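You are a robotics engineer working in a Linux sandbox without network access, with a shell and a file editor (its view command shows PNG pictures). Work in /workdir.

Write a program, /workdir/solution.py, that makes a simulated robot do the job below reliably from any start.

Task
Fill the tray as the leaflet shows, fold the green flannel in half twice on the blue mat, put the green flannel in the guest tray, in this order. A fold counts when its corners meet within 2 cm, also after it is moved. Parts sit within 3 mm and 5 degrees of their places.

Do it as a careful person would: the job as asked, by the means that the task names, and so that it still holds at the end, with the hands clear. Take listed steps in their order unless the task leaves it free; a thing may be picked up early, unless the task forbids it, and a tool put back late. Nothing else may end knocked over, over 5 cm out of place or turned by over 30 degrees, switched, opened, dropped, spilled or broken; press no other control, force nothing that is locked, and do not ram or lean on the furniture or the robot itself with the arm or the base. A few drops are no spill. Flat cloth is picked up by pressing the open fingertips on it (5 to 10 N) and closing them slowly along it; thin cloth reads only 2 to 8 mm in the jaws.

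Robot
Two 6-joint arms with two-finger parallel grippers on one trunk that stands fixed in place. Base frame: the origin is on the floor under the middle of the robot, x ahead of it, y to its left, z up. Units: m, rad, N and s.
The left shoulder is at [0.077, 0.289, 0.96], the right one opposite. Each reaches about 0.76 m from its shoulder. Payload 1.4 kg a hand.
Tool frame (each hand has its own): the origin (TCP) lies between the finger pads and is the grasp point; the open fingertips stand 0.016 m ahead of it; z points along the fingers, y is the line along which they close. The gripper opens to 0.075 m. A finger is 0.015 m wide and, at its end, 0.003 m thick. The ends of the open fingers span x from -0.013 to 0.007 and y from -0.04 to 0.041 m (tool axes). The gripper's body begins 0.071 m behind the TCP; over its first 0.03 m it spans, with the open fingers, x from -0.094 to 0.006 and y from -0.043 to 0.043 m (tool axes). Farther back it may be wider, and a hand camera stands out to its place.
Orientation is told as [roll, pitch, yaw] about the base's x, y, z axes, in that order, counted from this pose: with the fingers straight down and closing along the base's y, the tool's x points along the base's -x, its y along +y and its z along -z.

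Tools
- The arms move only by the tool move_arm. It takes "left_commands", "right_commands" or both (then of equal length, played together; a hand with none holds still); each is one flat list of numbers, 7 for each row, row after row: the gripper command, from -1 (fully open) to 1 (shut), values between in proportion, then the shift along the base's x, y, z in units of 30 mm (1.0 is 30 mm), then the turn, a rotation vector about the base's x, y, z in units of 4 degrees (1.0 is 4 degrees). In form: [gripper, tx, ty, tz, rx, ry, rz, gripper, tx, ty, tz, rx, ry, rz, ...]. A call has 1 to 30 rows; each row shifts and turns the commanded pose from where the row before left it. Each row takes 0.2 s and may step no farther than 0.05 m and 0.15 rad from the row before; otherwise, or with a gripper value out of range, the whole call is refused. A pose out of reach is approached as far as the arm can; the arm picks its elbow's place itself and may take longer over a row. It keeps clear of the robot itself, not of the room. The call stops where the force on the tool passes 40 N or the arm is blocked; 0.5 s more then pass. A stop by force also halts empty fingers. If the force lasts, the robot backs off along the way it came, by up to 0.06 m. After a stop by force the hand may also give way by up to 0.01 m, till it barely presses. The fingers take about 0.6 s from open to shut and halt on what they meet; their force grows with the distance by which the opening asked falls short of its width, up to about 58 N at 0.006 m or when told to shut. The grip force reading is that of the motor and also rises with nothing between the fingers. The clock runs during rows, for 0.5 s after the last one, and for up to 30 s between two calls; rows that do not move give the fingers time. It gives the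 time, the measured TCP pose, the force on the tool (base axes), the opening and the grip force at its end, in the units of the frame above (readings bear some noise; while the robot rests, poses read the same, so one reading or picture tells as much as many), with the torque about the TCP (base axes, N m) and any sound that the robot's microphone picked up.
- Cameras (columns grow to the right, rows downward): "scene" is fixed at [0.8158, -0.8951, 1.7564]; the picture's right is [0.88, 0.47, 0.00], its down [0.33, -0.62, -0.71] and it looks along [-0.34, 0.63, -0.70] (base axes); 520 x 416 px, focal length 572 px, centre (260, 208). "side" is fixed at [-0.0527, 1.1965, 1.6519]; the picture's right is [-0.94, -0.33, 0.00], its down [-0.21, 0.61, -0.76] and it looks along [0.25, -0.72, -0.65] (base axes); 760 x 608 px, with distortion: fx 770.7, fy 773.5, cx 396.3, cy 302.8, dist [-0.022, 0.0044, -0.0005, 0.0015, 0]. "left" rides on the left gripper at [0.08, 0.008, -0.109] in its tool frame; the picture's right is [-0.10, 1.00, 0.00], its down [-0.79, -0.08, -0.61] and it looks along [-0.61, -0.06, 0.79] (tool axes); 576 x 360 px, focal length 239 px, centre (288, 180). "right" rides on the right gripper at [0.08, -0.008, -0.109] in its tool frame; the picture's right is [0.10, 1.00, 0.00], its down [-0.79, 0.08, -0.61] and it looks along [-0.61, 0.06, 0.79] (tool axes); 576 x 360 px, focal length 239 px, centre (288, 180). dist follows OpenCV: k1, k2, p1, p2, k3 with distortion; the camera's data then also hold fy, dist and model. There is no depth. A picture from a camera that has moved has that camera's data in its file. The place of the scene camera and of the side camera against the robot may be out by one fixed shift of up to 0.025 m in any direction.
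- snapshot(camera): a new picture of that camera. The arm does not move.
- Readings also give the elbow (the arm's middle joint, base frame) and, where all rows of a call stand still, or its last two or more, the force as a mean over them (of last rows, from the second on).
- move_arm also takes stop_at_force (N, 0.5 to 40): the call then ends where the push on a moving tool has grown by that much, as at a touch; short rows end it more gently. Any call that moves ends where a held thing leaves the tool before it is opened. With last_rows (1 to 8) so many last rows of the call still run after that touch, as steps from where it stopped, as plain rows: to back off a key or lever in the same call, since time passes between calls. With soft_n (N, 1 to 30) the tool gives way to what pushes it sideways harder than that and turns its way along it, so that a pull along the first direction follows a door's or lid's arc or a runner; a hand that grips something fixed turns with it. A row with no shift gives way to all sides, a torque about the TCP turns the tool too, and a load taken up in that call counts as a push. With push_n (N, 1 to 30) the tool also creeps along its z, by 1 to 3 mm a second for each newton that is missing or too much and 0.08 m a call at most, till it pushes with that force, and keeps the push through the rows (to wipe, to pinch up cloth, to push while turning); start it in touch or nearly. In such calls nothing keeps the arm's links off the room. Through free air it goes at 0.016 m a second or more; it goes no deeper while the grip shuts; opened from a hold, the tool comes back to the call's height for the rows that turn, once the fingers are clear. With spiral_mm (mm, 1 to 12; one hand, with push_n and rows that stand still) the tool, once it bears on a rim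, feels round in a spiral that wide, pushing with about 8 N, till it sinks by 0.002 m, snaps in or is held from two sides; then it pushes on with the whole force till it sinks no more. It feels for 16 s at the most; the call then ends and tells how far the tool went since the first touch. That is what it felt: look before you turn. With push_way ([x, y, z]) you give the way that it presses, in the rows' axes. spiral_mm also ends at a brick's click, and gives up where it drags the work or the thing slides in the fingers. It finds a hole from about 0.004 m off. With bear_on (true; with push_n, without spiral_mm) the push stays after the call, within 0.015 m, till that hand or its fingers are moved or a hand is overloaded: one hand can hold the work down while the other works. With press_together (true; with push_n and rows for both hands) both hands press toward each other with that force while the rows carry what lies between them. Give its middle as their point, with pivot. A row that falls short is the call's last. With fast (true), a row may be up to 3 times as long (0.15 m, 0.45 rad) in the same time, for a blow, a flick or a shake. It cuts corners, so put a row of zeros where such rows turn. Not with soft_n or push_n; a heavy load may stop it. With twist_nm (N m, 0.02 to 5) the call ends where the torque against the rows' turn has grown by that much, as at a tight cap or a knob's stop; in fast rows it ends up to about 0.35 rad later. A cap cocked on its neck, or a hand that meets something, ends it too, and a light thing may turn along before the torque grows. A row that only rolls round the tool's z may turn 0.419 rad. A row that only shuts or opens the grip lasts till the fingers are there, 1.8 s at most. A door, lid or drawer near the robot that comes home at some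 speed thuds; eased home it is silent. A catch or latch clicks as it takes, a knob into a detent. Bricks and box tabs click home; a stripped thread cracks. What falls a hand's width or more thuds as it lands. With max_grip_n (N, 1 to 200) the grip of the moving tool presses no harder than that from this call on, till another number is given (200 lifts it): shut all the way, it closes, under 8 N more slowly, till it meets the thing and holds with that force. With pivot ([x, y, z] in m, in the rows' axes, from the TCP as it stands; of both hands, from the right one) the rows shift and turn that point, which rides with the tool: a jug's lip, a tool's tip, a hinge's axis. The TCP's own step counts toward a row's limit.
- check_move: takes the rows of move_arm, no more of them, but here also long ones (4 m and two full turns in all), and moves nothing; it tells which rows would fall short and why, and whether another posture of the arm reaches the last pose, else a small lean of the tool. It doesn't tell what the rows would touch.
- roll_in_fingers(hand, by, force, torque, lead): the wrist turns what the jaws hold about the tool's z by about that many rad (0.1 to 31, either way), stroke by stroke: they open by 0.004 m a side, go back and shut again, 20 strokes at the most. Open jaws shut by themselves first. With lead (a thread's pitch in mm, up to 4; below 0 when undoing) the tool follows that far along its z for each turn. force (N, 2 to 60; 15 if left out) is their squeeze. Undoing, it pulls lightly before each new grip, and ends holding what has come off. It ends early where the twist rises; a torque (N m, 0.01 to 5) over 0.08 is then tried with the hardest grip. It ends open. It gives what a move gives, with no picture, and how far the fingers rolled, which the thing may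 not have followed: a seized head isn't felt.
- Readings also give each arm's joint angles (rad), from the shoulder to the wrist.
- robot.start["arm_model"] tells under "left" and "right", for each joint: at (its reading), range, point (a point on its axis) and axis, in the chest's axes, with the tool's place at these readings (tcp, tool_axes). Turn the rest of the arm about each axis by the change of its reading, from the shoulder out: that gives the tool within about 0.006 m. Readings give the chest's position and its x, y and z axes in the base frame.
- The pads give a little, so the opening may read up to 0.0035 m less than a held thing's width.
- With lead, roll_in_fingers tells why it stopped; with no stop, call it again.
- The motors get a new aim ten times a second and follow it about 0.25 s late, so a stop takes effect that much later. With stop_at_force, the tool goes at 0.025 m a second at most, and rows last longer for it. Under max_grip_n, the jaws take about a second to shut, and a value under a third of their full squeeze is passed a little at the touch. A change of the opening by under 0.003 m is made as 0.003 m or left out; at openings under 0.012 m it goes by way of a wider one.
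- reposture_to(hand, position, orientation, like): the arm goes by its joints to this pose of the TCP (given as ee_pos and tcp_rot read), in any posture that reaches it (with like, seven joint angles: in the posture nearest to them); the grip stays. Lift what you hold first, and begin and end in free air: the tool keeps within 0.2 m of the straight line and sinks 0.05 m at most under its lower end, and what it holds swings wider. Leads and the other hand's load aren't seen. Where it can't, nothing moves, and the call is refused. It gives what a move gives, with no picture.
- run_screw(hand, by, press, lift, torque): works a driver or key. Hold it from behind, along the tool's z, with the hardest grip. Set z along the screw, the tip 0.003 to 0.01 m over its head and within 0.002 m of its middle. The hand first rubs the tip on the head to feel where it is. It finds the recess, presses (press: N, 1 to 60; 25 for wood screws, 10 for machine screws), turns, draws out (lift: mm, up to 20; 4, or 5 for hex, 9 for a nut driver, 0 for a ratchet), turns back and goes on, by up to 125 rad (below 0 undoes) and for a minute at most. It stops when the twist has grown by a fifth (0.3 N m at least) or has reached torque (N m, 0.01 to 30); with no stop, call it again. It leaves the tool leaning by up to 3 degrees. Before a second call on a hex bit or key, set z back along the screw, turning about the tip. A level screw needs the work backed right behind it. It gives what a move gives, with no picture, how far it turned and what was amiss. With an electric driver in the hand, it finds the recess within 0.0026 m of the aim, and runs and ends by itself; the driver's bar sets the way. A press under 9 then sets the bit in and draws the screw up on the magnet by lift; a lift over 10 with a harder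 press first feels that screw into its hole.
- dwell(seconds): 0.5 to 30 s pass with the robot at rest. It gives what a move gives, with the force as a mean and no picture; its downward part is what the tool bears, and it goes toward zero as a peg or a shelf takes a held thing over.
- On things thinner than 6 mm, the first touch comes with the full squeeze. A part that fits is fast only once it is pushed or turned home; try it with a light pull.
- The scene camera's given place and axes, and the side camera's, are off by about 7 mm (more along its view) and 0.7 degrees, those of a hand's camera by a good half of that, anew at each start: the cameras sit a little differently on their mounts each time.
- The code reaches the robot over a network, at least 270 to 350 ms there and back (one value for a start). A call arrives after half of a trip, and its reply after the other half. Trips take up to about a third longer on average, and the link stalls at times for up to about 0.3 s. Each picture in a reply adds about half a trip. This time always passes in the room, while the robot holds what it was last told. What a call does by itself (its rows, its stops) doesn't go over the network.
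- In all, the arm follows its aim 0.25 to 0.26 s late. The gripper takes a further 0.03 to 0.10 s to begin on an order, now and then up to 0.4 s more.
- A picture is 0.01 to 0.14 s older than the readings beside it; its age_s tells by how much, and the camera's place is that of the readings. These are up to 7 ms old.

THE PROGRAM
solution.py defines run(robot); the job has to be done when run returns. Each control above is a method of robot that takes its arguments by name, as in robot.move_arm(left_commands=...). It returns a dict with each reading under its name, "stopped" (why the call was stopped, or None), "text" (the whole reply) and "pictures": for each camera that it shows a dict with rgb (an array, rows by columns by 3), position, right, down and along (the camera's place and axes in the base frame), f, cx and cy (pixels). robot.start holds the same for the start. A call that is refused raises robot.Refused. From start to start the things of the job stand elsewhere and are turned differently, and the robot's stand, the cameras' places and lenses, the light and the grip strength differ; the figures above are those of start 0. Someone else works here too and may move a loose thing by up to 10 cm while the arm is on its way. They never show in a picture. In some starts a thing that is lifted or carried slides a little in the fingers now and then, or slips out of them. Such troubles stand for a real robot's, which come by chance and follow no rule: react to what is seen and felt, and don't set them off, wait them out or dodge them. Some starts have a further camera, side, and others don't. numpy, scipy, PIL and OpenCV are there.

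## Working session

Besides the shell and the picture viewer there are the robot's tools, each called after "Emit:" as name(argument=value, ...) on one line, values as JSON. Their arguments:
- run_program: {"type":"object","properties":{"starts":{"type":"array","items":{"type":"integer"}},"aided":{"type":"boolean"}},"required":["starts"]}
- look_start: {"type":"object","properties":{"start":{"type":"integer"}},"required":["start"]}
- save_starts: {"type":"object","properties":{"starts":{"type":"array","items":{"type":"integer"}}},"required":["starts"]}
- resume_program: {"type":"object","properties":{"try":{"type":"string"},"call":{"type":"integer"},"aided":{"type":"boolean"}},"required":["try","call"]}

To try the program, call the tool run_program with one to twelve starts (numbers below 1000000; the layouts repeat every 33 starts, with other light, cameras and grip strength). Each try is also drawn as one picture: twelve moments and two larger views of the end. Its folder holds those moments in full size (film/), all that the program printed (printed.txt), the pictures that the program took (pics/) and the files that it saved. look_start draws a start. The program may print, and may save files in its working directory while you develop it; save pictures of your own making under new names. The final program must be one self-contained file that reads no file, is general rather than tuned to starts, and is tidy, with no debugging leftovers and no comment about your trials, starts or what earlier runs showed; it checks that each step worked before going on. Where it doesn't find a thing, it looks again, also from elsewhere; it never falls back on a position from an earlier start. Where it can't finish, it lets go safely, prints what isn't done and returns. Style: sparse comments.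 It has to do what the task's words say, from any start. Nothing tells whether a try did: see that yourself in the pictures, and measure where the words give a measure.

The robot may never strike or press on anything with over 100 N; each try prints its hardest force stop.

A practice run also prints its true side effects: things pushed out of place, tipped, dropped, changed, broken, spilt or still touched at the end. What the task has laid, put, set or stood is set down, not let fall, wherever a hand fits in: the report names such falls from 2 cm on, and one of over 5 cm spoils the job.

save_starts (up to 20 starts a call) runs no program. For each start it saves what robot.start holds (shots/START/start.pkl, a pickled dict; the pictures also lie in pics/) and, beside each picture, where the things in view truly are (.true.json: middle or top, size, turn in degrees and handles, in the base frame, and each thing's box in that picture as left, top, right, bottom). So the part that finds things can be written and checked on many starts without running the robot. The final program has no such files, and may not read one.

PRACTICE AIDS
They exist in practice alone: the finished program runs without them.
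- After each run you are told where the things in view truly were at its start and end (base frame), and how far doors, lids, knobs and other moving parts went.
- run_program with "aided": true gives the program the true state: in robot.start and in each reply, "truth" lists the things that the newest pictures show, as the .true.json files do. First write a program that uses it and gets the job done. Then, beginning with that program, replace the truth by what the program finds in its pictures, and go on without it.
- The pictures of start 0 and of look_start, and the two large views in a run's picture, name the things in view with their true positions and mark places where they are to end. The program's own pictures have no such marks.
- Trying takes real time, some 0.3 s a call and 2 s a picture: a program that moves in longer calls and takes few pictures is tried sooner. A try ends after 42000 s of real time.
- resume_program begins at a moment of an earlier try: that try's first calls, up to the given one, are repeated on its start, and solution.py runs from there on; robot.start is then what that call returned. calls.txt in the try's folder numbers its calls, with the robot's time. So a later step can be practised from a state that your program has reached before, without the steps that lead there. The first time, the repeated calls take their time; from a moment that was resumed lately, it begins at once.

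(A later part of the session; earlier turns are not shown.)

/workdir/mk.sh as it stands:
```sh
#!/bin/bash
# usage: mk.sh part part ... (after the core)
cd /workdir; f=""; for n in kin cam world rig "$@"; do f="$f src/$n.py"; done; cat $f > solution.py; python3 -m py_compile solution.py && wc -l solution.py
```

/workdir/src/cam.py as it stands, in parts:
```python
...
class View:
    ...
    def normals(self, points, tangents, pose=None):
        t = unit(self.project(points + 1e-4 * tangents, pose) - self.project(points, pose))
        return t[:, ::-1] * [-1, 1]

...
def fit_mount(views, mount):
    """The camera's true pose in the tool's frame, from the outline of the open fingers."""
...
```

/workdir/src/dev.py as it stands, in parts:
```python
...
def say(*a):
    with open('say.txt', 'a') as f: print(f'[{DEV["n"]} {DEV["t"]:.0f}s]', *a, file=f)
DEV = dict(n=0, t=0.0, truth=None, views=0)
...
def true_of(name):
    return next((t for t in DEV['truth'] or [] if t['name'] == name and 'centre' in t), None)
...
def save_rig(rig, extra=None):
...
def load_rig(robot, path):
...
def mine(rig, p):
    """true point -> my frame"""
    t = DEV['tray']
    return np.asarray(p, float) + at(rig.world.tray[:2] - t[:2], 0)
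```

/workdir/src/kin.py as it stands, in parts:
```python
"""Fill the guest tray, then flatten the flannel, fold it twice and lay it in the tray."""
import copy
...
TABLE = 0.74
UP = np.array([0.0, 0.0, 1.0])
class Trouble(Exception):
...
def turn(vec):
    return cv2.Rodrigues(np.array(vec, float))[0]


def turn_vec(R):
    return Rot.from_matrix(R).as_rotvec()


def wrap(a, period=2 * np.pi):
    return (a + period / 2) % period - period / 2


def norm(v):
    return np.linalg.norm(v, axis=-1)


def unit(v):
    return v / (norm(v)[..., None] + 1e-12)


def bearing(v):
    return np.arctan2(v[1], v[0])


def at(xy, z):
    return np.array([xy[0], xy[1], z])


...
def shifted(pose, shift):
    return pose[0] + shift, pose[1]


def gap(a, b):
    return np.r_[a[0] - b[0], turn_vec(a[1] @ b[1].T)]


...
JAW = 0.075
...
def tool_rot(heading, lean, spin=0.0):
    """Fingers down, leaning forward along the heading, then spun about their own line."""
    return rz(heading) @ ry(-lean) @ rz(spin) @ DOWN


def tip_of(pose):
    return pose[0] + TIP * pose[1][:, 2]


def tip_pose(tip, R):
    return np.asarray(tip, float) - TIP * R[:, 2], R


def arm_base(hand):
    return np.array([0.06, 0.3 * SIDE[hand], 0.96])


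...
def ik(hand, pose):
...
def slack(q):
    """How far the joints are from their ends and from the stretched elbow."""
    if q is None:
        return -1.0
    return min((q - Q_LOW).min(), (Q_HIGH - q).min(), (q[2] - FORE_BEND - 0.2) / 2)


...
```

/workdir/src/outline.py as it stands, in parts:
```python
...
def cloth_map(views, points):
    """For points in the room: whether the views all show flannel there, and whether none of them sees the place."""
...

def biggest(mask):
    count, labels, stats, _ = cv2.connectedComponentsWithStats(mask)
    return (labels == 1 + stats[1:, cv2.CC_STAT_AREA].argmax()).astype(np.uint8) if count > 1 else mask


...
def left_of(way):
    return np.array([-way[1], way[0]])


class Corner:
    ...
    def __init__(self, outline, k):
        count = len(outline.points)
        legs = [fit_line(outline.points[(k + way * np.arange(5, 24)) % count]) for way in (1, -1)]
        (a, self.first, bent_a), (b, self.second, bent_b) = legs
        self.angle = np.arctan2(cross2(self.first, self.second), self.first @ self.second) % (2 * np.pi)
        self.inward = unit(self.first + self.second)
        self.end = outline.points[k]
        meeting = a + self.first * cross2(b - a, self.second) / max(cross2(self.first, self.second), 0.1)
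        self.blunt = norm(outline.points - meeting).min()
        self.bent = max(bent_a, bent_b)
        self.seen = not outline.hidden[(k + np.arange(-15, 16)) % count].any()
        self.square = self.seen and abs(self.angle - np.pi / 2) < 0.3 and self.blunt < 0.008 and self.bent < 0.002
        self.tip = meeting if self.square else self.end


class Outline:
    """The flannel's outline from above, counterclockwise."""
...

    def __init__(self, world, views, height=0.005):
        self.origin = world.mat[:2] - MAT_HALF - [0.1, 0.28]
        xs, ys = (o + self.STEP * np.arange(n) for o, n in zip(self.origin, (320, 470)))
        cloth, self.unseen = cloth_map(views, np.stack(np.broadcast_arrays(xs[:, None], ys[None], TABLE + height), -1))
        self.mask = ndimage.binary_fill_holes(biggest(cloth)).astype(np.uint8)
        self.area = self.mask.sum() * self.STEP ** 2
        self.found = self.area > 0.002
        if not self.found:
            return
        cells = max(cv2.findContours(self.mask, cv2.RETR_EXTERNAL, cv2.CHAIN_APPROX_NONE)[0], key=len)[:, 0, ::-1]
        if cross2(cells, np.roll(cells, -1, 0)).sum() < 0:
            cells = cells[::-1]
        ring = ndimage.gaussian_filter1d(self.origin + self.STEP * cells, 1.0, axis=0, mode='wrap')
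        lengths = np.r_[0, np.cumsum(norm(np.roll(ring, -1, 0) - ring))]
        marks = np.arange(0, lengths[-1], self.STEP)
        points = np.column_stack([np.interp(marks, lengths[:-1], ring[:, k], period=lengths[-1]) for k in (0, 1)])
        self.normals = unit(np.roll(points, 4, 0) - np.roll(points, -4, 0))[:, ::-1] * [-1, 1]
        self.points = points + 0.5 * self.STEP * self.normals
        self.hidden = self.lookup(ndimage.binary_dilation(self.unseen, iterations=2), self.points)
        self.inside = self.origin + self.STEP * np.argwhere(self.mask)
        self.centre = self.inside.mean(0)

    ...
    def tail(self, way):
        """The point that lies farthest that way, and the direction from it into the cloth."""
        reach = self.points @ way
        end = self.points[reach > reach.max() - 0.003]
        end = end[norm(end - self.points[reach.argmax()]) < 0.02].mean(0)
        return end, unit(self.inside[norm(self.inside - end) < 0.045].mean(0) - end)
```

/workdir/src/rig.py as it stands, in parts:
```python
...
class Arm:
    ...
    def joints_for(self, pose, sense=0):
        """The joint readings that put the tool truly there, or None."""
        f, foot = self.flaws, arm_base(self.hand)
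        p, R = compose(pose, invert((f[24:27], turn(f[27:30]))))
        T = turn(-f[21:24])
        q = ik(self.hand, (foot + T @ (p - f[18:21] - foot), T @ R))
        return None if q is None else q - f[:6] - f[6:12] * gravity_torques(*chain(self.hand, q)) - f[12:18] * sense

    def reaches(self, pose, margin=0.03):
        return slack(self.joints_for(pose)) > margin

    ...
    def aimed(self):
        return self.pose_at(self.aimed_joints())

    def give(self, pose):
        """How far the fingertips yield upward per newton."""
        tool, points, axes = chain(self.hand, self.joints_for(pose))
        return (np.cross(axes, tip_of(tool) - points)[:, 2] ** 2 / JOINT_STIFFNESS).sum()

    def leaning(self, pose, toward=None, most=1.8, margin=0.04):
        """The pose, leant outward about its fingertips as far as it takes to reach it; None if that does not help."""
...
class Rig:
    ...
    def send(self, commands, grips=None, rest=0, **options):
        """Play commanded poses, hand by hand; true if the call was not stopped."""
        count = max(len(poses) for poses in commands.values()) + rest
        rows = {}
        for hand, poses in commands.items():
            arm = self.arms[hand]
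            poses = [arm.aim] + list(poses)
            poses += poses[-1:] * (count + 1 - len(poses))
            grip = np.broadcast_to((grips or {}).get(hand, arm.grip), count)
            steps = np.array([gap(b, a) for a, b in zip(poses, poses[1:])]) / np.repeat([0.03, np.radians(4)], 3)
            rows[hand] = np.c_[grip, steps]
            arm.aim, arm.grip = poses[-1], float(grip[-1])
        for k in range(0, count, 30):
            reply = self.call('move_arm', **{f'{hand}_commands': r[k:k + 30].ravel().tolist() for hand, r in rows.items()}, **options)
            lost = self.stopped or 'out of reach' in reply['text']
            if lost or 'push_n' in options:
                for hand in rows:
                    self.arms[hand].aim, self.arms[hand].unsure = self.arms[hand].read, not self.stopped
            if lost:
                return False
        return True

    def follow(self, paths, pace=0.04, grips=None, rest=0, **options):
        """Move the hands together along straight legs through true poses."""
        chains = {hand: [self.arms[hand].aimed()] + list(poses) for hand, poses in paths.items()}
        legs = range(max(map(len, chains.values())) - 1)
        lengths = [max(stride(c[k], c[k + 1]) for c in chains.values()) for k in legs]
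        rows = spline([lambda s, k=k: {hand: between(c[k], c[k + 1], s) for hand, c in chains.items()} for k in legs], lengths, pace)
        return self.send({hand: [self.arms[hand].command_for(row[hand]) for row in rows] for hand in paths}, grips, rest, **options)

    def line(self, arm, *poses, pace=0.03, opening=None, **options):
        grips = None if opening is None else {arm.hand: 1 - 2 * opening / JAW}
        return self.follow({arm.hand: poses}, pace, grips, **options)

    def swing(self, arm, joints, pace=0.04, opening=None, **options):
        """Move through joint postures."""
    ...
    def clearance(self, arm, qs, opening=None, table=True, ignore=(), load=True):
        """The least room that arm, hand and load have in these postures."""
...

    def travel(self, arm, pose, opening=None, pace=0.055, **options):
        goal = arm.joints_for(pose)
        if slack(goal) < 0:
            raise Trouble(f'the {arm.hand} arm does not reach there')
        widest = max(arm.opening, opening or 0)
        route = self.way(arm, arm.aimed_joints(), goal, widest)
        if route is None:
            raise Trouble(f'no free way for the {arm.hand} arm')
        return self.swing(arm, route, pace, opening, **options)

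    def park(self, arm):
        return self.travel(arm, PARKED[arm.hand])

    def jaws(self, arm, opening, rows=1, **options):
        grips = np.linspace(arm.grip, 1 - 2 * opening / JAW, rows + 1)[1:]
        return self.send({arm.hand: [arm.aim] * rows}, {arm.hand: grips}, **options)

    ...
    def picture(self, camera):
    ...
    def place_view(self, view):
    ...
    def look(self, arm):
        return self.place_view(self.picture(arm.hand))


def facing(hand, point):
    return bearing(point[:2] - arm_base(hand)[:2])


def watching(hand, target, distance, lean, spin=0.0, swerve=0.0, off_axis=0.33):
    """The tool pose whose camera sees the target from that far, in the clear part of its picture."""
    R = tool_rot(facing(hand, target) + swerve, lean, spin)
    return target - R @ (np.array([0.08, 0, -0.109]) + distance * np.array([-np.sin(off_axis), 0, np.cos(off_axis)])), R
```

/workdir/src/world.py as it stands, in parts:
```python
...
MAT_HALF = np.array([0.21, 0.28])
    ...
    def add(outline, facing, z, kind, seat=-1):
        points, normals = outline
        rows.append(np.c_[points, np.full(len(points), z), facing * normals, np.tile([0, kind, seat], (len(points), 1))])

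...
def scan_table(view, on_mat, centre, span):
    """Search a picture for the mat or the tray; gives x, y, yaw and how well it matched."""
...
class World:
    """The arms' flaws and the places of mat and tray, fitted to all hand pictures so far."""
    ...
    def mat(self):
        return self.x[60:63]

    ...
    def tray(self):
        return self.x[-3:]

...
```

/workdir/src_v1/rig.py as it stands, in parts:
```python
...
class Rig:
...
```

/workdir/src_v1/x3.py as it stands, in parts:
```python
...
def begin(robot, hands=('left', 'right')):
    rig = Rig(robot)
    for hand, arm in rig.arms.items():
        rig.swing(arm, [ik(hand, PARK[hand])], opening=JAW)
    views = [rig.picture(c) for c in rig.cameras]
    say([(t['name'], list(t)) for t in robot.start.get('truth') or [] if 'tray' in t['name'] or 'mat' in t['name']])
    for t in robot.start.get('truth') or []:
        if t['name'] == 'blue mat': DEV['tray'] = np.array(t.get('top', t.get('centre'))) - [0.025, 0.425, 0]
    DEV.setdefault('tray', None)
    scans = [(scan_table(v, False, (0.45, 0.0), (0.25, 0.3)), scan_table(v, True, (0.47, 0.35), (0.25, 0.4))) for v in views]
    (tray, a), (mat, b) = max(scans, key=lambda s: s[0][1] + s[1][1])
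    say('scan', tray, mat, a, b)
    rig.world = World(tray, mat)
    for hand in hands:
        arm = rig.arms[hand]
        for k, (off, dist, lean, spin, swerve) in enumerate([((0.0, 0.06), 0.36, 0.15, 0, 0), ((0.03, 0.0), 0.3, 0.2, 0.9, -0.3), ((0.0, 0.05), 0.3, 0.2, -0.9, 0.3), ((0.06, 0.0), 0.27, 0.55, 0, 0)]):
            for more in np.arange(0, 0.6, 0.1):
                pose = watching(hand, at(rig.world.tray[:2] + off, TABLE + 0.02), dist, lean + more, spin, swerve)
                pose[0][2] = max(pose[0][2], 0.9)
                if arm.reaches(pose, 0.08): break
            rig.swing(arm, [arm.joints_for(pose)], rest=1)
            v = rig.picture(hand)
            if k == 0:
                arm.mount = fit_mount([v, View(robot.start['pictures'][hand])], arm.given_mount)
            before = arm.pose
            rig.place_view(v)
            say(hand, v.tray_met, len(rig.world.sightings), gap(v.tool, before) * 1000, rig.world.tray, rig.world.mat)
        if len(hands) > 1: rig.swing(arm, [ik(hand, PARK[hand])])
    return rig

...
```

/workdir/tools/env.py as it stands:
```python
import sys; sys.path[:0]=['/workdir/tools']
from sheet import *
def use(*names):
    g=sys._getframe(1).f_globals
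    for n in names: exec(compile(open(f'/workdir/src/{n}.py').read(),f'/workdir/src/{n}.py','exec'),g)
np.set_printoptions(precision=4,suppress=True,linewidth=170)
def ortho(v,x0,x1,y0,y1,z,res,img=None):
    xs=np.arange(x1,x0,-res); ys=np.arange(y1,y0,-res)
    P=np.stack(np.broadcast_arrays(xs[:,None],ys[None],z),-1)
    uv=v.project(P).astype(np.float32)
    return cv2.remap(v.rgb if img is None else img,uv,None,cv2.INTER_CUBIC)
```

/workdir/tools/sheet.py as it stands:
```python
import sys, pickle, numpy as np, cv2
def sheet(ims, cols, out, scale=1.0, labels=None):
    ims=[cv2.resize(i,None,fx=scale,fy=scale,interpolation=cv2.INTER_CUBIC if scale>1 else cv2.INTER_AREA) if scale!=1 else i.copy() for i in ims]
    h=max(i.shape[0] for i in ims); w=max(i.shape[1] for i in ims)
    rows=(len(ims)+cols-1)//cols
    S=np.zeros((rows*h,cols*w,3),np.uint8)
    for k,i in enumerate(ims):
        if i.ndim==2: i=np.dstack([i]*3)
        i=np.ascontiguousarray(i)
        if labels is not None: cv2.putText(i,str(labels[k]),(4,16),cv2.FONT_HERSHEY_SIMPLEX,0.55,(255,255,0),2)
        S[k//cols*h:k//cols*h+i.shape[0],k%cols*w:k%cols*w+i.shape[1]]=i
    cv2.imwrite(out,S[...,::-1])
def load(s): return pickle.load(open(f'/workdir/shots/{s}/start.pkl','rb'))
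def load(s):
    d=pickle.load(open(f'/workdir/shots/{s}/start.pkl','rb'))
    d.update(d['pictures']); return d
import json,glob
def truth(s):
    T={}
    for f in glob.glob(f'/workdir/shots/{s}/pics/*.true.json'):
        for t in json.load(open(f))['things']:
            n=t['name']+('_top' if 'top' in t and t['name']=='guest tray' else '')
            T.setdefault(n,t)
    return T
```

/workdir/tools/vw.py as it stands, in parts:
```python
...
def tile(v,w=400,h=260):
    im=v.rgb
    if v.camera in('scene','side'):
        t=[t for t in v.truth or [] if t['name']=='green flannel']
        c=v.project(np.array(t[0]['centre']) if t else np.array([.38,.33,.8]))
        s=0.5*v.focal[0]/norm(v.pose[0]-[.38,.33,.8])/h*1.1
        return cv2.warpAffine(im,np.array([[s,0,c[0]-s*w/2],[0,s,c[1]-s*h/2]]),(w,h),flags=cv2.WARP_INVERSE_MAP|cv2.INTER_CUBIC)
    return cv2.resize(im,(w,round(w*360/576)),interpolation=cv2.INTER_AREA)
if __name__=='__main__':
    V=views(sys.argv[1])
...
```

View /workdir/v/a.png

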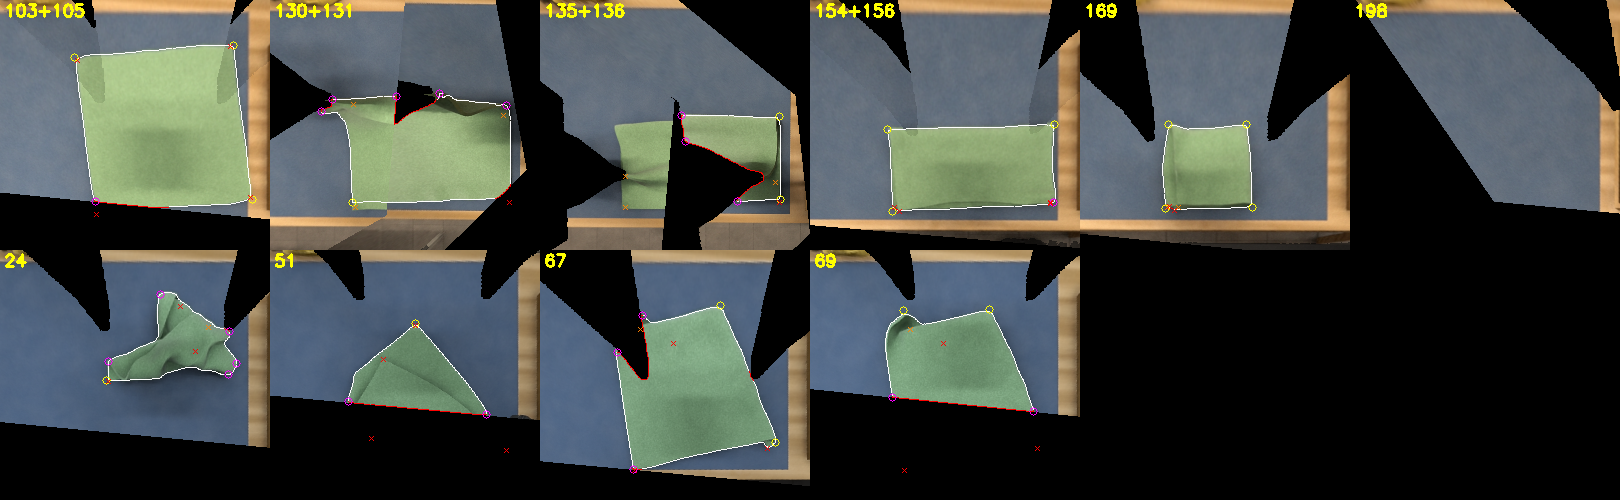

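```bash
cd /workdir && python3 - <<'EOF'
s=open('src/outline.py').read()
s=s.replace('''def biggest(mask):
    count, labels, stats, _ = cv2.connectedComponentsWithStats(mask)
    return (labels == 1 + stats[1:, cv2.CC_STAT_AREA].argmax()).astype(np.uint8) if count > 1 else mask
''','''def main_patch(mask, cell=None):
    """The biggest patch of a mask, or the fair-sized one that comes nearest to a cell."""
    count, labels, stats, _ = cv2.connectedComponentsWithStats(mask)
    areas = np.r_[0, stats[1:, cv2.CC_STAT_AREA]]
    cells = np.argwhere(areas[labels] > 150)
    if cell is None or not len(cells):
        return (labels == max(areas.argmax(), 1)).astype(np.uint8)
    return (labels == labels[tuple(cells[norm(cells - cell).argmin()])]).astype(np.uint8)
''')
s=s.replace("height=0.005):","height=0.005, near=None):")
s=s.replace("        self.mask = ndimage.binary_fill_holes(biggest(cloth)).astype(np.uint8)","        patch = main_patch(cloth, None if near is None else (near - self.origin) / self.STEP)\n        self.mask = ndimage.binary_fill_holes(patch).astype(np.uint8)")
s=s.replace("self.blunt < 0.008","self.blunt < 0.0095")
s=s.replace("self.tip = meeting if self.square else self.end","self.tip = meeting + 0.004 * self.inward if self.square else self.end")
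open('src/outline.py','w').write(s)
EOF
cat > src/setup.py <<'EOF'


# ---------------------------------------------------------------- getting the bearings

def get_bearings(rig):
    """Find mat and tray, and learn from them where the hands and their cameras truly are."""
    for hand, arm in rig.arms.items():
        rig.swing(arm, [ik(hand, PARKED[hand])], opening=JAW)
    views = [rig.picture(camera) for camera in rig.cameras]
    scans = [(scan_table(v, False, (0.45, 0.0), (0.25, 0.3)), scan_table(v, True, (0.47, 0.35), (0.25, 0.4))) for v in views]
    (tray, _), (mat, _) = max(scans, key=lambda scan: scan[0][1] + scan[1][1])
    rig.world = World(tray, mat)
    for hand, arm in rig.arms.items():
        for k, (offset, distance, lean, spin, swerve) in enumerate((((0.0, 0.06), 0.36, 0.15, 0, 0), ((0.03, 0.0), 0.3, 0.2, 0.9, -0.3),
                                                                    ((0.0, 0.05), 0.3, 0.2, -0.9, 0.3), ((0.06, 0.0), 0.27, 0.55, 0, 0))):
            for more in np.arange(0, 0.6, 0.1):
                pose = watching(hand, at(rig.world.tray[:2] + offset, TABLE + 0.02), distance, lean + more, spin, swerve)
                pose[0][2] = max(pose[0][2], 0.9)
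                if arm.reaches(pose, 0.08):
                    break
            rig.swing(arm, [arm.joints_for(pose)], rest=1)
            view = rig.picture(hand)
            if k == 0:
                arm.mount = fit_mount([view, View(rig.robot.start['pictures'][hand])], arm.given_mount)
            rig.place_view(view)
        rig.swing(arm, [ik(hand, PARKED[hand])])
    return views
EOF
cat > src/cloth.py <<'EOF'


# ---------------------------------------------------------------- handling the flannel

ACROSS = np.pi / 2
AHEAD, LEFT = np.array([1.0, 0.0]), np.array([0.0, 1.0])


def towards(angle):
    return np.array([np.cos(angle), np.sin(angle)])


class Flannel:
    def __init__(self, rig):
        self.rig = rig
        self.left, self.right = rig.arms['left'], rig.arms['right']
        self.mat_corner = rig.world.mat[:2] - MAT_HALF
        self.station = self.choose_station()

    def choose_station(self):
        """Where the near right corner is to lie: well on the mat, yet within the right arm's reach."""
        for share in np.linspace(1, 0, 11):
            spot = self.mat_corner + [0.02 + 0.05 * share, 0.012 + 0.04 * share]
            spot[0] = max(spot[0], 0.27)
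            if self.pinch_pose(self.right, spot + 0.03, ACROSS, most=0.62):
                break
        return spot

    def pinch_pose(self, arm, xy, heading, top=0.005, most=0.77):
        pose = arm.leaning(tip_pose(at(xy, TABLE + top), tool_rot(heading, 0)), heading, most, 0.06)
        if pose and arm.reaches(shifted(pose, 0.03 * UP), 0.02) and self.rig.clearance(arm, [arm.joints_for(pose)], 0.06, table=False) > 0.006:
            return pose
        return None

    def pinch_along(self, arm, xy, way, top=0.005, stray=0.9):
        """A pose that closes as nearly along that way as the arm can."""
        for off in sorted(np.linspace(-stray, stray, 13), key=abs):
            for heading in sorted(wrap(bearing(way) + off + np.array([ACROSS, -ACROSS])), key=lambda h: abs(wrap(h - 1.0))):
                pose = self.pinch_pose(arm, xy, heading, top)
                if pose:
                    return pose
        raise Trouble(f'the {arm.hand} hand cannot pinch the flannel where it lies')

    def hold(self, arm, tip, heading):
        pose = arm.leaning(tip_pose(tip, tool_rot(heading, 0)))
        if pose is None:
            raise Trouble(f'the {arm.hand} arm cannot hold the flannel there')
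        return pose

    @staticmethod
    def holds(arm):
        return 0.0007 < arm.opening < 0.03

    def pinch(self, arm, pose, width, force=7.0):
        rig = self.rig
        rig.travel(arm, arm.leaning(shifted(pose, 0.07 * UP)), opening=width)
        near = shifted(pose, 0.014 * UP)
        rig.line(arm, shifted(pose, 0.03 * UP), near, pace=0.02)
        miss = at(near[0] - arm.pose[0], 0)
        rig.line(arm, shifted(pose, 0.7 * miss - (0.003 + force * arm.give(pose)) * UP), pace=0.01, rest=1)
        if not rig.jaws(arm, 0, rows=10):
            rig.jaws(arm, 0)
        rig.line(arm, shifted(pose, 0.012 * UP), pace=0.02)
        return self.holds(arm)

    def carry(self, tips, headings=None, pace=0.03, **options):
        """Take the fingertips through these points, leaning as little as they may; headings are those at the end."""
        rig = self.rig
        chains = {arm: np.array([tip_of(arm.aimed())] + list(points)) for arm, points in tips.items()}
        counts = np.maximum(1, np.ceil(np.max([norm(np.diff(c, axis=0)) for c in chains.values()], 0) / 0.03)).astype(int)
        paths = {}
        for arm, points in chains.items():
            R = arm.aimed()[1]
            upright = turn(np.cross(R[:, 2], -UP) * np.arccos(-R[2, 2]) / max(norm(R[:2, 2]), 1e-9)) @ R
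            first = bearing(-upright[:, 0])
            steps = [a + (b - a) * (k + 1) / n for a, b, n in zip(points, points[1:], counts) for k in range(n)]
            turns = np.linspace(first, (headings or {}).get(arm, first), len(steps) + 1)[1:]
            off = turn_vec(R @ self.hold(arm, points[0], first)[1].T)
            paths[arm.hand] = []
            for k, (tip, heading) in enumerate(zip(steps, turns)):
                pose = self.hold(arm, tip, heading)
                eased = tip_pose(tip, turn(off * max(0, 1 - (k + 1) / 4)) @ pose[1])
                paths[arm.hand].append(eased if arm.reaches(eased, 0.01) else pose)
        return rig.follow(paths, pace, **options)

    def let_go(self, *arms, width=0.05):
        self.rig.send({arm.hand: [arm.aim] * 4 for arm in arms}, {arm.hand: np.linspace(arm.grip, 1 - 2 * width / JAW, 5)[1:] for arm in arms})
        self.carry({arm: [tip_of(arm.aimed()) + 0.07 * UP] for arm in arms}, pace=0.025)

    def survey(self, height=0.005, rows=(0.06, 0.26)):
        views = []
        for y in rows:
            tip = [max(self.mat_corner[0] + 0.08, 0.3), self.mat_corner[1] + y, TABLE + 0.26]
            self.rig.travel(self.left, self.hold(self.left, tip, ACROSS), opening=JAW)
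            views.append(self.rig.look(self.left))
        return Outline(self.rig.world, views, height)

    def pick_edge(self, outline, attempt):
        """Pinch the heap's rim a hand's width from one of its lobes."""
        reach = norm(outline.points - outline.centre)
        lobes = np.flatnonzero(reach == ndimage.maximum_filter1d(reach, 61, mode='wrap'))
        spots = [(k + way * 38) % len(reach) for k in lobes[np.argsort(-reach[lobes])] for way in (1, -1)]
        for k in np.roll(spots, -attempt):
            try:
                pose = self.pinch_along(self.left, outline.points[k] - 0.016 * outline.normals[k], outline.normals[k], 0.008, 0.5)
            except Trouble:
                continue
            return self.pinch(self.left, pose, 0.055)
        raise Trouble('the flannel lies out of reach')

    def hanging_length(self):
        """How far the flannel hangs below the left fingertips, as the right hand's camera sees it."""
        arm, tip = self.right, tip_of(self.left.pose)
        way = unit(tip[:2] - arm_base('right')[:2] + [0.25, 0])
        self.rig.travel(arm, tip_pose(at(tip[:2] - 0.27 * way, TABLE + 0.27), tool_rot(bearing(way), 0.95)), opening=JAW)
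        view = self.rig.look(arm)
        side = left_of(unit(tip[:2] - view.pose[0][:2]))
        drops, offsets = np.arange(0, 0.5, 0.003), np.arange(-0.13, 0.13, 0.003)
        cloth = cloth_map([view], tip - drops[:, None, None] * UP + offsets[:, None] * at(side, 0))[0]
        rows = np.flatnonzero(main_patch(cloth).sum(1))
        return drops[rows[-1]] if len(rows) > 20 and drops[rows[0]] < 0.2 else None

    def trail(self, length, way):
        """Lay the lowest corner at the station."""
        start = self.station + 0.015 - 0.02 * way
        start[0] = max(start[0], 0.25)
        raised = length - 0.15
        path = [(0, length + 0.02), (0.075, length - 0.02), (0.19 + 0.5 * raised, 0.85 * raised)]
        self.carry({self.left: [at(start + along * way, TABLE + z) for along, z in path]}, pace=0.025)

    def take_tail(self, way):
        arm = self.right
        self.rig.travel(arm, arm.leaning(shifted(self.pinch_pose(arm, self.station, ACROSS), 0.09 * UP + [-0.02, 0.0, 0])), opening=JAW)
        outline = Outline(self.rig.world, [self.rig.look(arm)], near=self.station)
        if not outline.found:
            return None
        tip, inward = outline.tail(-way)
        say('tail', tip, inward, self.station); tell('tail')
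        return tip if self.pinch(arm, self.pinch_along(arm, tip + 0.022 * inward, inward), 0.058) else None

    def both(self, path, span, headings=None, **options):
        """Carry both hands side by side; the path gives how far ahead of the station and how high."""
        x, y = self.station + [0, 0.02]
        return self.carry({arm: [[x + ahead, y + aside, TABLE + z] for ahead, z in path]
                           for arm, aside in ((self.right, 0), (self.left, span))}, headings, **options)

    def lay(self, span, headings=None):
        self.both([(0.08, 0.33)], span, headings or {self.left: ACROSS, self.right: ACROSS}, rest=2)
        self.both([(-0.015, 0.288), (0.045, 0.263), (0.195, 0.115)], span, pace=0.025)
EOF
cat > src/z0.py <<'EOF'

def flannel(): return true_of('green flannel')
def tell(tag=''):
    t = flannel()
    say(tag, t and {k: t[k] for k in ('centre', 'own_corners', 'top_z', 'lies_open') if k in t})
def begin(robot):
    rig = Rig(robot)
    for t in robot.start.get('truth') or []:
        if t['name'] == 'blue mat': DEV['tray'] = np.array(t.get('top', t.get('centre'))) - [0.025, 0.425, 0]
    rig.first = get_bearings(rig); rig.first = None
    say('world', rig.world.tray, rig.world.mat, DEV.get('tray'))
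    return rig
def corners(rig): return np.array([mine(rig, c) for c in flannel()['own_corners']])
def rel(rig, arm):
    d = corners(rig) - tip_of(arm.pose); k = norm(d).argmin()
    return int(k), (d[k] * 1000).round(), arm.opening
def shots(rig, tag='', hands=()):
    rig.picture('scene'); tell(tag)
    return [rig.look(rig.arms[h]) for h in hands]
def resume(robot, path):
    rig, DEV['tray'] = load_rig(robot, '/workdir/runs/' + path)
    return rig
EOF
cat > src/z1.py <<'EOF'

def run(robot):
    rig = begin(robot); f = Flannel(rig); L, R = f.left, f.right
    say('station', f.station, f.mat_corner)
    for attempt in range(3):
        o = f.survey(0.012); tell('heap')
        if not f.pick_edge(o, attempt): say('empty P'); f.let_go(L); continue
        say('P', rel(rig, L))
        f.carry({L: [tip_of(L.aimed()) + 0.1 * UP, at(f.station + [0.04, 0.06], TABLE + 0.47)]}, {L: 0.3}, rest=2)
        length = f.hanging_length(); tell('hang')
        say('length', length, flannel() and tip_of(L.pose)[2] - corners(rig)[:, 2].min(), L.opening)
        if length: break
    way = towards(0.6)
    rig.park(R)
    f.trail(length, way)
    tip = f.take_tail(way)
    shots(rig, 'taken'); say('R', rel(rig, R))
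    if tip is None: return
    f.lay(length - 0.06)
    def put_left():
        p = tip_of(L.aimed()); r = tip_of(R.aimed())
        f.carry({L: [at(p[:2] + [0.05, -0.02], TABLE + 0.015)]}); f.let_go(L)
    shots(rig, 'laid1', ('right',)); say(rel(rig, L), rel(rig, R))
    put_left()
    o = f.survey(rows=(0.12,))
    tip, inward = o.tail(-AHEAD); say('apex', tip, inward); tell('apex')
    ok = f.pinch(L, f.pinch_along(L, tip + 0.022 * inward, inward), 0.058)
    shots(rig, 'taken'); say('L', ok, rel(rig, L))
    if not ok: return
    save_rig(rig, DEV['tray'])
    for heading in (ACROSS, 0.0, -0.8):
        f.both([(0.08, 0.33)], 0.24, {L: ACROSS, R: heading})
        if heading == ACROSS:
            rig.line(L, shifted(L.aimed(), [0, 0.008, 0]), pace=0.01); f0 = L.force
            f.carry({L: [tip_of(L.aimed()) + [0, 0.05, 0]]}, pace=0.005, stop_at_force=3)
            span = tip_of(L.pose)[1] - tip_of(R.pose)[1]
            shots(rig, 'taut'); say('span', span, f0, L.force, rel(rig, L), rel(rig, R))
            span -= 0.006
        f.lay(span, {L: ACROSS, R: heading})
        shots(rig, 'laid %.1f' % heading)
    f.both([(0.22, 0.02)], span, {R: 0.5}); f.let_go(L, R); rig.park(R)
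    o = f.survey(); tell('end')
EOF
./mk.sh setup outline cloth z0 z1 dev && cat > tools/fake.py <<'EOF'
"""A kinematic stand-in for the robot, for catching slips of the pen offline."""
from env import *
use('kin','cam','world','rig','setup','outline','cloth')
def fake_rig(s):
    d=load(s); T=truth(s)
    class Robot:
        start=d
        class Refused(Exception): pass
    rig=Rig(Robot())
    rig.world=World(np.r_[T['guest tray']['centre'][:2],0],np.r_[T['blue mat']['top'][:2],0])
    def put(arm,pose):
        arm.aim=arm.read=pose; q=ik(arm.hand,pose)
        if q is None or slack(q)<-0.021: raise Trouble('ik')
        arm.q=q; arm.unsure=False
    rig.low=9
    def send(commands,grips=None,rest=0,**o):
        for k in range(max(map(len,commands.values()))):
            for h,ps in commands.items():
                a=rig.arms[h]; p=ps[min(k,len(ps)-1)]; g=gap(p,a.aim)
                if norm(g[:3])>.05 or norm(g[3:])>.15: raise Trouble(f'step {norm(g[:3]):.3f} {norm(g[3:]):.3f}')
                put(a,p)
            for h in commands: rig.low=min(rig.low,rig.clearance(rig.arms[h],[rig.arms[h].q],table=False))
        for h,g in (grips or {}).items():
            a=rig.arms[h]; a.grip=float(np.ravel(g)[-1]); a.opening=max(0.004,JAW*(1-a.grip)/2)
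        return True
    rig.send=send
    for h,a in rig.arms.items(): put(a,PARKED[h])
    return rig
if __name__=='__main__':
  import traceback
  seen=set()
  for s in range(33):
    key=tuple(truth(s)['blue mat']['top'])
    if key in seen: continue
    seen.add(key)
    rig=fake_rig(s); f=Flannel(rig); L,R=f.left,f.right; rig.look=lambda a:None; out=[]
    def step(n,fn):
        rig.low=9
        try: fn(); out.append(f'{n}:{rig.low*1000:.0f}')
        except Exception as e: out.append(f'{n}:!{e}')
    for y in (.06,.26): step('sv',lambda:rig.travel(L,f.hold(L,[max(f.mat_corner[0]+.08,.3),f.mat_corner[1]+y,1.0],ACROSS)))
    c=np.array(truth(s)['green flannel']['centre'][:2])
    step('P',lambda:f.pinch(L,f.pinch_along(L,c+[.06,0],AHEAD,.008,.5),.055))
    step('up',lambda:f.carry({L: [tip_of(L.aimed()) + 0.1 * UP, at(f.station + [0.04, 0.06], TABLE + 0.47)]}, {L: 0.3}))
    tip=tip_of(L.pose); way = unit(tip[:2] - arm_base('right')[:2] + [0.25, 0])
    step('see',lambda:rig.travel(R,tip_pose(at(tip[:2] - 0.27 * way, TABLE + 0.27), tool_rot(bearing(way), 0.95))))
    step('park',lambda:rig.park(R))
    step('trail',lambda:f.trail(.4,towards(.6)))
    step('hov',lambda:rig.travel(R, R.leaning(shifted(f.pinch_pose(R, f.station, ACROSS), 0.09 * UP + [-0.02, 0.0, 0])), opening=JAW))
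    step('tail',lambda:f.pinch(R,f.pinch_along(R,f.station+.03,towards(.6)),.058))
    step('lay',lambda:f.lay(.34))
    step('put',lambda:(f.carry({L: [at(tip_of(L.aimed())[:2] + [0.05, -0.02], TABLE + 0.015)]}),f.let_go(L)))
    step('sv',lambda:rig.travel(L,f.hold(L,[max(f.mat_corner[0]+.08,.3),f.mat_corner[1]+.12,1.0],ACROSS)))
    step('apex',lambda:f.pinch(L,f.pinch_along(L,f.station+[.03,.13],AHEAD),.058))
    for h in (ACROSS,0,-.8): step('lay',lambda:f.lay(.26,{L:ACROSS,R:h}))
    step('down',lambda:(f.both([(0.22, 0.02)], .26, {R: 0.5}),f.let_go(L,R),rig.park(R)))
    print(s,f.mat_corner.round(2),(f.station-f.mat_corner).round(3),' '.join(out))
EOF
cd tools && time python3 fake.py
```

```text
1380 solution.py
0 [0.27 0.14] [0.07  0.052] sv:!step 0.050 0.087 sv:!step 0.038 0.164 P:!step 0.051 0.064 up:180 see:!step 0.053 0.143 park:161 trail:147 hov:!step 0.055 0.174 tail:!step 0.054 0.171 lay:98 put:52 sv:!step 0.053 0.044 apex:!step 0.054 0.064 lay:77 lay:91 lay:83 down:!step 0.056 0.079
1 [0.32 0.04] [0.07  0.052] sv:!step 0.053 0.076 sv:!step 0.054 0.129 P:!step 0.053 0.070 up:175 see:!step 0.052 0.143 park:158 trail:141 hov:!step 0.049 0.177 tail:!step 0.044 0.183 lay:95 put:55 sv:!step 0.052 0.079 apex:!step 0.054 0.076 lay:79 lay:77 lay:97 down:!step 0.055 0.081
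2 [0.22 0.09] [0.07  0.052] sv:!step 0.050 0.076 sv:!step 0.047 0.168 P:!step 0.051 0.066 up:159 see:!step 0.054 0.141 park:159 trail:148 hov:!step 0.054 0.177 tail:!step 0.045 0.183 lay:96 put:34 sv:!step 0.053 0.094 apex:!step 0.054 0.027 lay:80 lay:80 lay:102 down:!step 0.053 0.073
4 [0.27 0.04] [0.07  0.052] sv:!the left arm cannot hold the flannel there sv:145 P:!step 0.014 0.179 up:188 see:!step 0.053 0.141 park:158 trail:144 hov:!step 0.050 0.177 tail:!step 0.055 0.034 lay:98 put:43 sv:!step 0.055 0.090 apex:!step 0.055 0.047 lay:74 lay:74 lay:99 down:!step 0.054 0.077
5 [0.32 0.19] [0.02  0.012] sv:!step 0.052 0.102 sv:!step 0.038 0.155 P:!step 0.016 0.177 up:187 see:!step 0.054 0.145 park:161 trail:147 hov:!step 0.055 0.175 tail:!step 0.054 0.179 lay:94 put:104 sv:!step 0.052 0.047 apex:!step 0.055 0.063 lay:82 lay:71 lay:71 down:!step 0.054 0.076
6 [0.27 0.09] [0.07  0.052] sv:!step 0.051 0.079 sv:!step 0.051 0.167 P:!step 0.025 0.173 up:171 see:!step 0.053 0.142 park:159 trail:146 hov:!step 0.052 0.176 tail:!step 0.046 0.180 lay:100 put:48 sv:!step 0.050 0.037 apex:!step 0.050 0.050 lay:84 lay:85 lay:95 down:!step 0.055 0.077
8 [0.27 0.19] [0.04  0.028] sv:147 sv:!step 0.054 0.008 P:99 up:106 see:!step 0.055 0.148 park:161 trail:150 hov:!step 0.054 0.167 tail:!step 0.056 0.182 lay:97 put:91 sv:!step 0.056 0.043 apex:!step 0.054 0.053 lay:85 lay:80 lay:77 down:!step 0.054 0.076
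9 [0.22 0.14] [0.07  0.052] sv:!step 0.056 0.096 sv:!step 0.031 0.162 P:!step 0.052 0.071 up:152 see:!step 0.054 0.143 park:160 trail:149 hov:!step 0.055 0.173 tail:!step 0.051 0.180 lay:95 put:40 sv:!step 0.055 0.021 apex:!step 0.056 0.030 lay:82 lay:95 lay:79 down:!step 0.054 0.074
11 [0.17 0.19] [0.1   0.052] sv:!step 0.056 0.112 sv:!step 0.019 0.158 P:!step 0.051 0.080 up:158 see:!step 0.054 0.145 park:162 trail:150 hov:!step 0.054 0.161 tail:!step 0.056 0.166 lay:67 put:17 sv:!step 0.052 0.027 apex:23 lay:4 lay:85 lay:49 down:!step 0.055 0.075
15 [0.17 0.24] [0.1   0.012] sv:!step 0.056 0.136 sv:147 P:!step 0.052 0.004 up:180 see:!step 0.055 0.146 park:162 trail:150 hov:!step 0.055 0.162 tail:!step 0.057 0.175 lay:63 put:18 sv:!step 0.055 0.035 apex:!step 0.057 0.045 lay:55 lay:70 lay:45 down:!step 0.053 0.073
18 [0.22 0.04] [0.07  0.052] sv:!the left arm cannot hold the flannel there sv:!step 0.056 0.136 P:!step 0.052 0.074 up:163 see:!step 0.054 0.137 park:158 trail:147 hov:!step 0.050 0.175 tail:!step 0.041 0.176 lay:96 put:34 sv:!step 0.056 0.098 apex:!step 0.052 0.041 lay:69 lay:69 lay:90 down:!step 0.052 0.074
24 [0.32 0.09] [0.07  0.052] sv:!step 0.053 0.082 sv:!step 0.056 0.162 P:!step 0.051 0.065 up:175 see:!step 0.052 0.144 park:160 trail:143 hov:!step 0.052 0.176 tail:!step 0.052 0.175 lay:97 put:57 sv:!step 0.053 0.052 apex:!step 0.053 0.074 lay:73 lay:86 lay:86 down:!step 0.053 0.078
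27 [0.22 0.24] [0.05  0.012] sv:!step 0.056 0.136 sv:147 P:97 up:97 see:!step 0.055 0.146 park:162 trail:151 hov:!step 0.055 0.162 tail:!step 0.057 0.175 lay:63 put:77 sv:!step 0.055 0.035 apex:!step 0.057 0.045 lay:55 lay:70 lay:45 down:!step 0.053 0.073
31 [0.27 0.24] [0.02  0.012] sv:145 sv:!step 0.053 0.022 P:131 up:125 see:!step 0.055 0.146 park:162 trail:150 hov:!step 0.054 0.162 tail:!step 0.056 0.166 lay:74 put:106 sv:!step 0.052 0.043 apex:!step 0.057 0.054 lay:67 lay:70 lay:57 down:!step 0.054 0.075
real	0m28.622s
user	0m25.908s
sys	0m0.221s
```

```bash
cd /workdir && python3 - <<'EOF'
s=open('src/rig.py').read()
old=s[s.index("        count = max(len(poses) for poses in commands.values()) + rest"):s.index("        for k in range(0, count, 30):")]
new='''        count = max(len(poses) for poses in commands.values()) + rest
        rows = {}
        for hand, poses in commands.items():
            arm = self.arms[hand]
            poses = [arm.aim] + list(poses)
            poses += poses[-1:] * (count + 1 - len(poses))
            grip = np.broadcast_to((grips or {}).get(hand, arm.grip), count)
            rows[hand] = np.c_[grip, [gap(b, a) for a, b in zip(poses, poses[1:])]]
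            arm.aim, arm.grip = poses[-1], float(grip[-1])
        parts = np.max([np.maximum(norm(r[:, 1:4]) / 0.049, norm(r[:, 4:]) / 0.147) for r in rows.values()], 0).astype(int) + 1
        count = parts.sum()
        for hand, r in rows.items():
            rows[hand] = np.repeat(np.c_[r[:, 0], r[:, 1:] / parts[:, None] / np.repeat([0.03, np.radians(4)], 3)], parts, 0)
'''
s=s.replace(old,new).replace("pace=0.055","pace=0.042")
open('src/rig.py','w').write(s)
s=open('src/cloth.py').read()
s=s.replace('''        pose = arm.leaning(tip_pose(tip, tool_rot(heading, 0)))
        if pose is None:
            raise Trouble(f'the {arm.hand} arm cannot hold the flannel there')
        return pose
''','''        for back in np.arange(0, 1, 0.05) * np.sign(heading - facing(arm.hand, tip)):
            pose = arm.leaning(tip_pose(tip, tool_rot(heading - back, 0)))
            if pose:
                return pose
        raise Trouble(f'the {arm.hand} arm cannot hold the flannel there')
''')
open('src/cloth.py','w').write(s)
s=open('tools/fake.py').read()
s=s.replace("norm(g[:3])>.05 or norm(g[3:])>.15","norm(g[:3])>.08 or norm(g[3:])>.25")
open('tools/fake.py','w').write(s)
EOF
./mk.sh setup outline cloth z0 z1 dev; cd tools; python3 fake.py
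```

```text
1384 solution.py
0 [0.27 0.14] [0.07  0.052] sv:149 sv:177 P:58 up:60 see:89 park:90 trail:149 hov:85 tail:-9 lay:34 put:64 sv:43 apex:23 lay:11 lay:103 lay:106 down:-16
1 [0.32 0.04] [0.07  0.052] sv:163 sv:220 P:87 up:91 see:89 park:90 trail:148 hov:87 tail:-5 lay:49 put:67 sv:22 apex:32 lay:-4 lay:86 lay:108 down:0
2 [0.22 0.09] [0.07  0.052] sv:138 sv:138 P:53 up:55 see:89 park:90 trail:151 hov:46 tail:25 lay:73 put:47 sv:24 apex:23 lay:10 lay:87 lay:102 down:26
4 [0.27 0.04] [0.07  0.052] sv:159 sv:177 P:50 up:65 see:89 park:90 trail:149 hov:75 tail:16 lay:62 put:55 sv:24 apex:33 lay:1 lay:83 lay:99 down:23
5 [0.32 0.19] [0.02  0.012] sv:159 sv:221 P:85 up:96 see:89 park:90 trail:149 hov:74 tail:-32 lay:32 put:106 sv:62 apex:28 lay:12 lay:93 lay:101 down:-14
6 [0.27 0.09] [0.07  0.052] sv:154 sv:177 P:32 up:37 see:89 park:90 trail:149 hov:87 tail:-6 lay:49 put:60 sv:24 apex:28 lay:5 lay:97 lay:111 down:4
8 [0.27 0.19] [0.04  0.028] sv:146 sv:179 P:99 up:106 see:89 park:90 trail:150 hov:65 tail:-24 lay:20 put:91 sv:58 apex:33 lay:17 lay:100 lay:79 down:-17
9 [0.22 0.14] [0.07  0.052] sv:138 sv:138 P:85 up:89 see:89 park:90 trail:151 hov:45 tail:-20 lay:39 put:53 sv:41 apex:26 lay:15 lay:102 lay:79 down:3
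11 [0.17 0.19] [0.1   0.052] sv:134 sv:141 P:39 up:41 see:89 park:90 trail:151 hov:25 tail:-14 lay:30 put:27 sv:38 apex:37 lay:24 lay:85 lay:49 down:-20
15 [0.17 0.24] [0.1   0.012] sv:129 sv:142 P:12 up:37 see:89 park:90 trail:151 hov:25 tail:-35 lay:23 put:29 sv:39 apex:42 lay:25 lay:79 lay:45 down:-4
18 [0.22 0.04] [0.07  0.052] sv:138 sv:138 P:38 up:41 see:89 park:91 trail:150 hov:47 tail:46 lay:68 put:46 sv:26 apex:25 lay:3 lay:76 lay:90 down:49
24 [0.32 0.09] [0.07  0.052] sv:163 sv:220 P:98 up:98 see:89 park:90 trail:148 hov:84 tail:-10 lay:38 put:68 sv:33 apex:22 lay:1 lay:95 lay:110 down:-10
27 [0.22 0.24] [0.05  0.012] sv:129 sv:142 P:97 up:97 see:89 park:90 trail:151 hov:25 tail:-35 lay:32 put:77 sv:84 apex:42 lay:25 lay:79 lay:45 down:-4
31 [0.27 0.24] [0.02  0.012] sv:144 sv:180 P:131 up:125 see:89 park:90 trail:150 hov:45 tail:-33 lay:27 put:106 sv:71 apex:35 lay:23 lay:87 lay:57 down:-20
```

```bash
cd /workdir && cat >> src/cloth.py <<'EOF'

    def put_down(self, span):
        for ahead in np.arange(0.2, 0.1, -0.02):
            pose = self.hold(self.right, at(self.station + [ahead, 0.02], TABLE + 0.022), ACROSS)
            if self.rig.clearance(self.right, [self.right.joints_for(pose)], 0.05, table=False) > 0.012:
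                break
        self.both([(ahead, 0.022)], span, {self.right: ACROSS})
        self.let_go(self.left, self.right)
        self.rig.park(self.right)
EOF
sed -i "s/f.both(\[(0.22, 0.02)\], span, {R: 0.5}); f.let_go(L, R); rig.park(R)/f.put_down(span)/" src/z1.py
sed -i "s/(f.both(\[(0.22, 0.02)\], .26, {R: 0.5}),f.let_go(L,R),rig.park(R))/f.put_down(.26)/" tools/fake.py
./mk.sh setup outline cloth z0 z1 dev; cd tools; python3 fake.py | sed 's/sv:.*lay//'
```

```text
1393 solution.py
0 [0.27 0.14] [0.07  0.052] :106 down:14
1 [0.32 0.04] [0.07  0.052] :108 down:33
2 [0.22 0.09] [0.07  0.052] :102 down:53
4 [0.27 0.04] [0.07  0.052] :99 down:56
5 [0.32 0.19] [0.02  0.012] :101 down:13
6 [0.27 0.09] [0.07  0.052] :111 down:34
8 [0.27 0.19] [0.04  0.028] :79 down:15
9 [0.22 0.14] [0.07  0.052] :79 down:29
11 [0.17 0.19] [0.1   0.052] :49 down:14
15 [0.17 0.24] [0.1   0.012] :45 down:13
18 [0.22 0.04] [0.07  0.052] :90 down:71
24 [0.32 0.09] [0.07  0.052] :110 down:9
27 [0.22 0.24] [0.05  0.012] :45 down:25
31 [0.27 0.24] [0.02  0.012] :57 down:10
```

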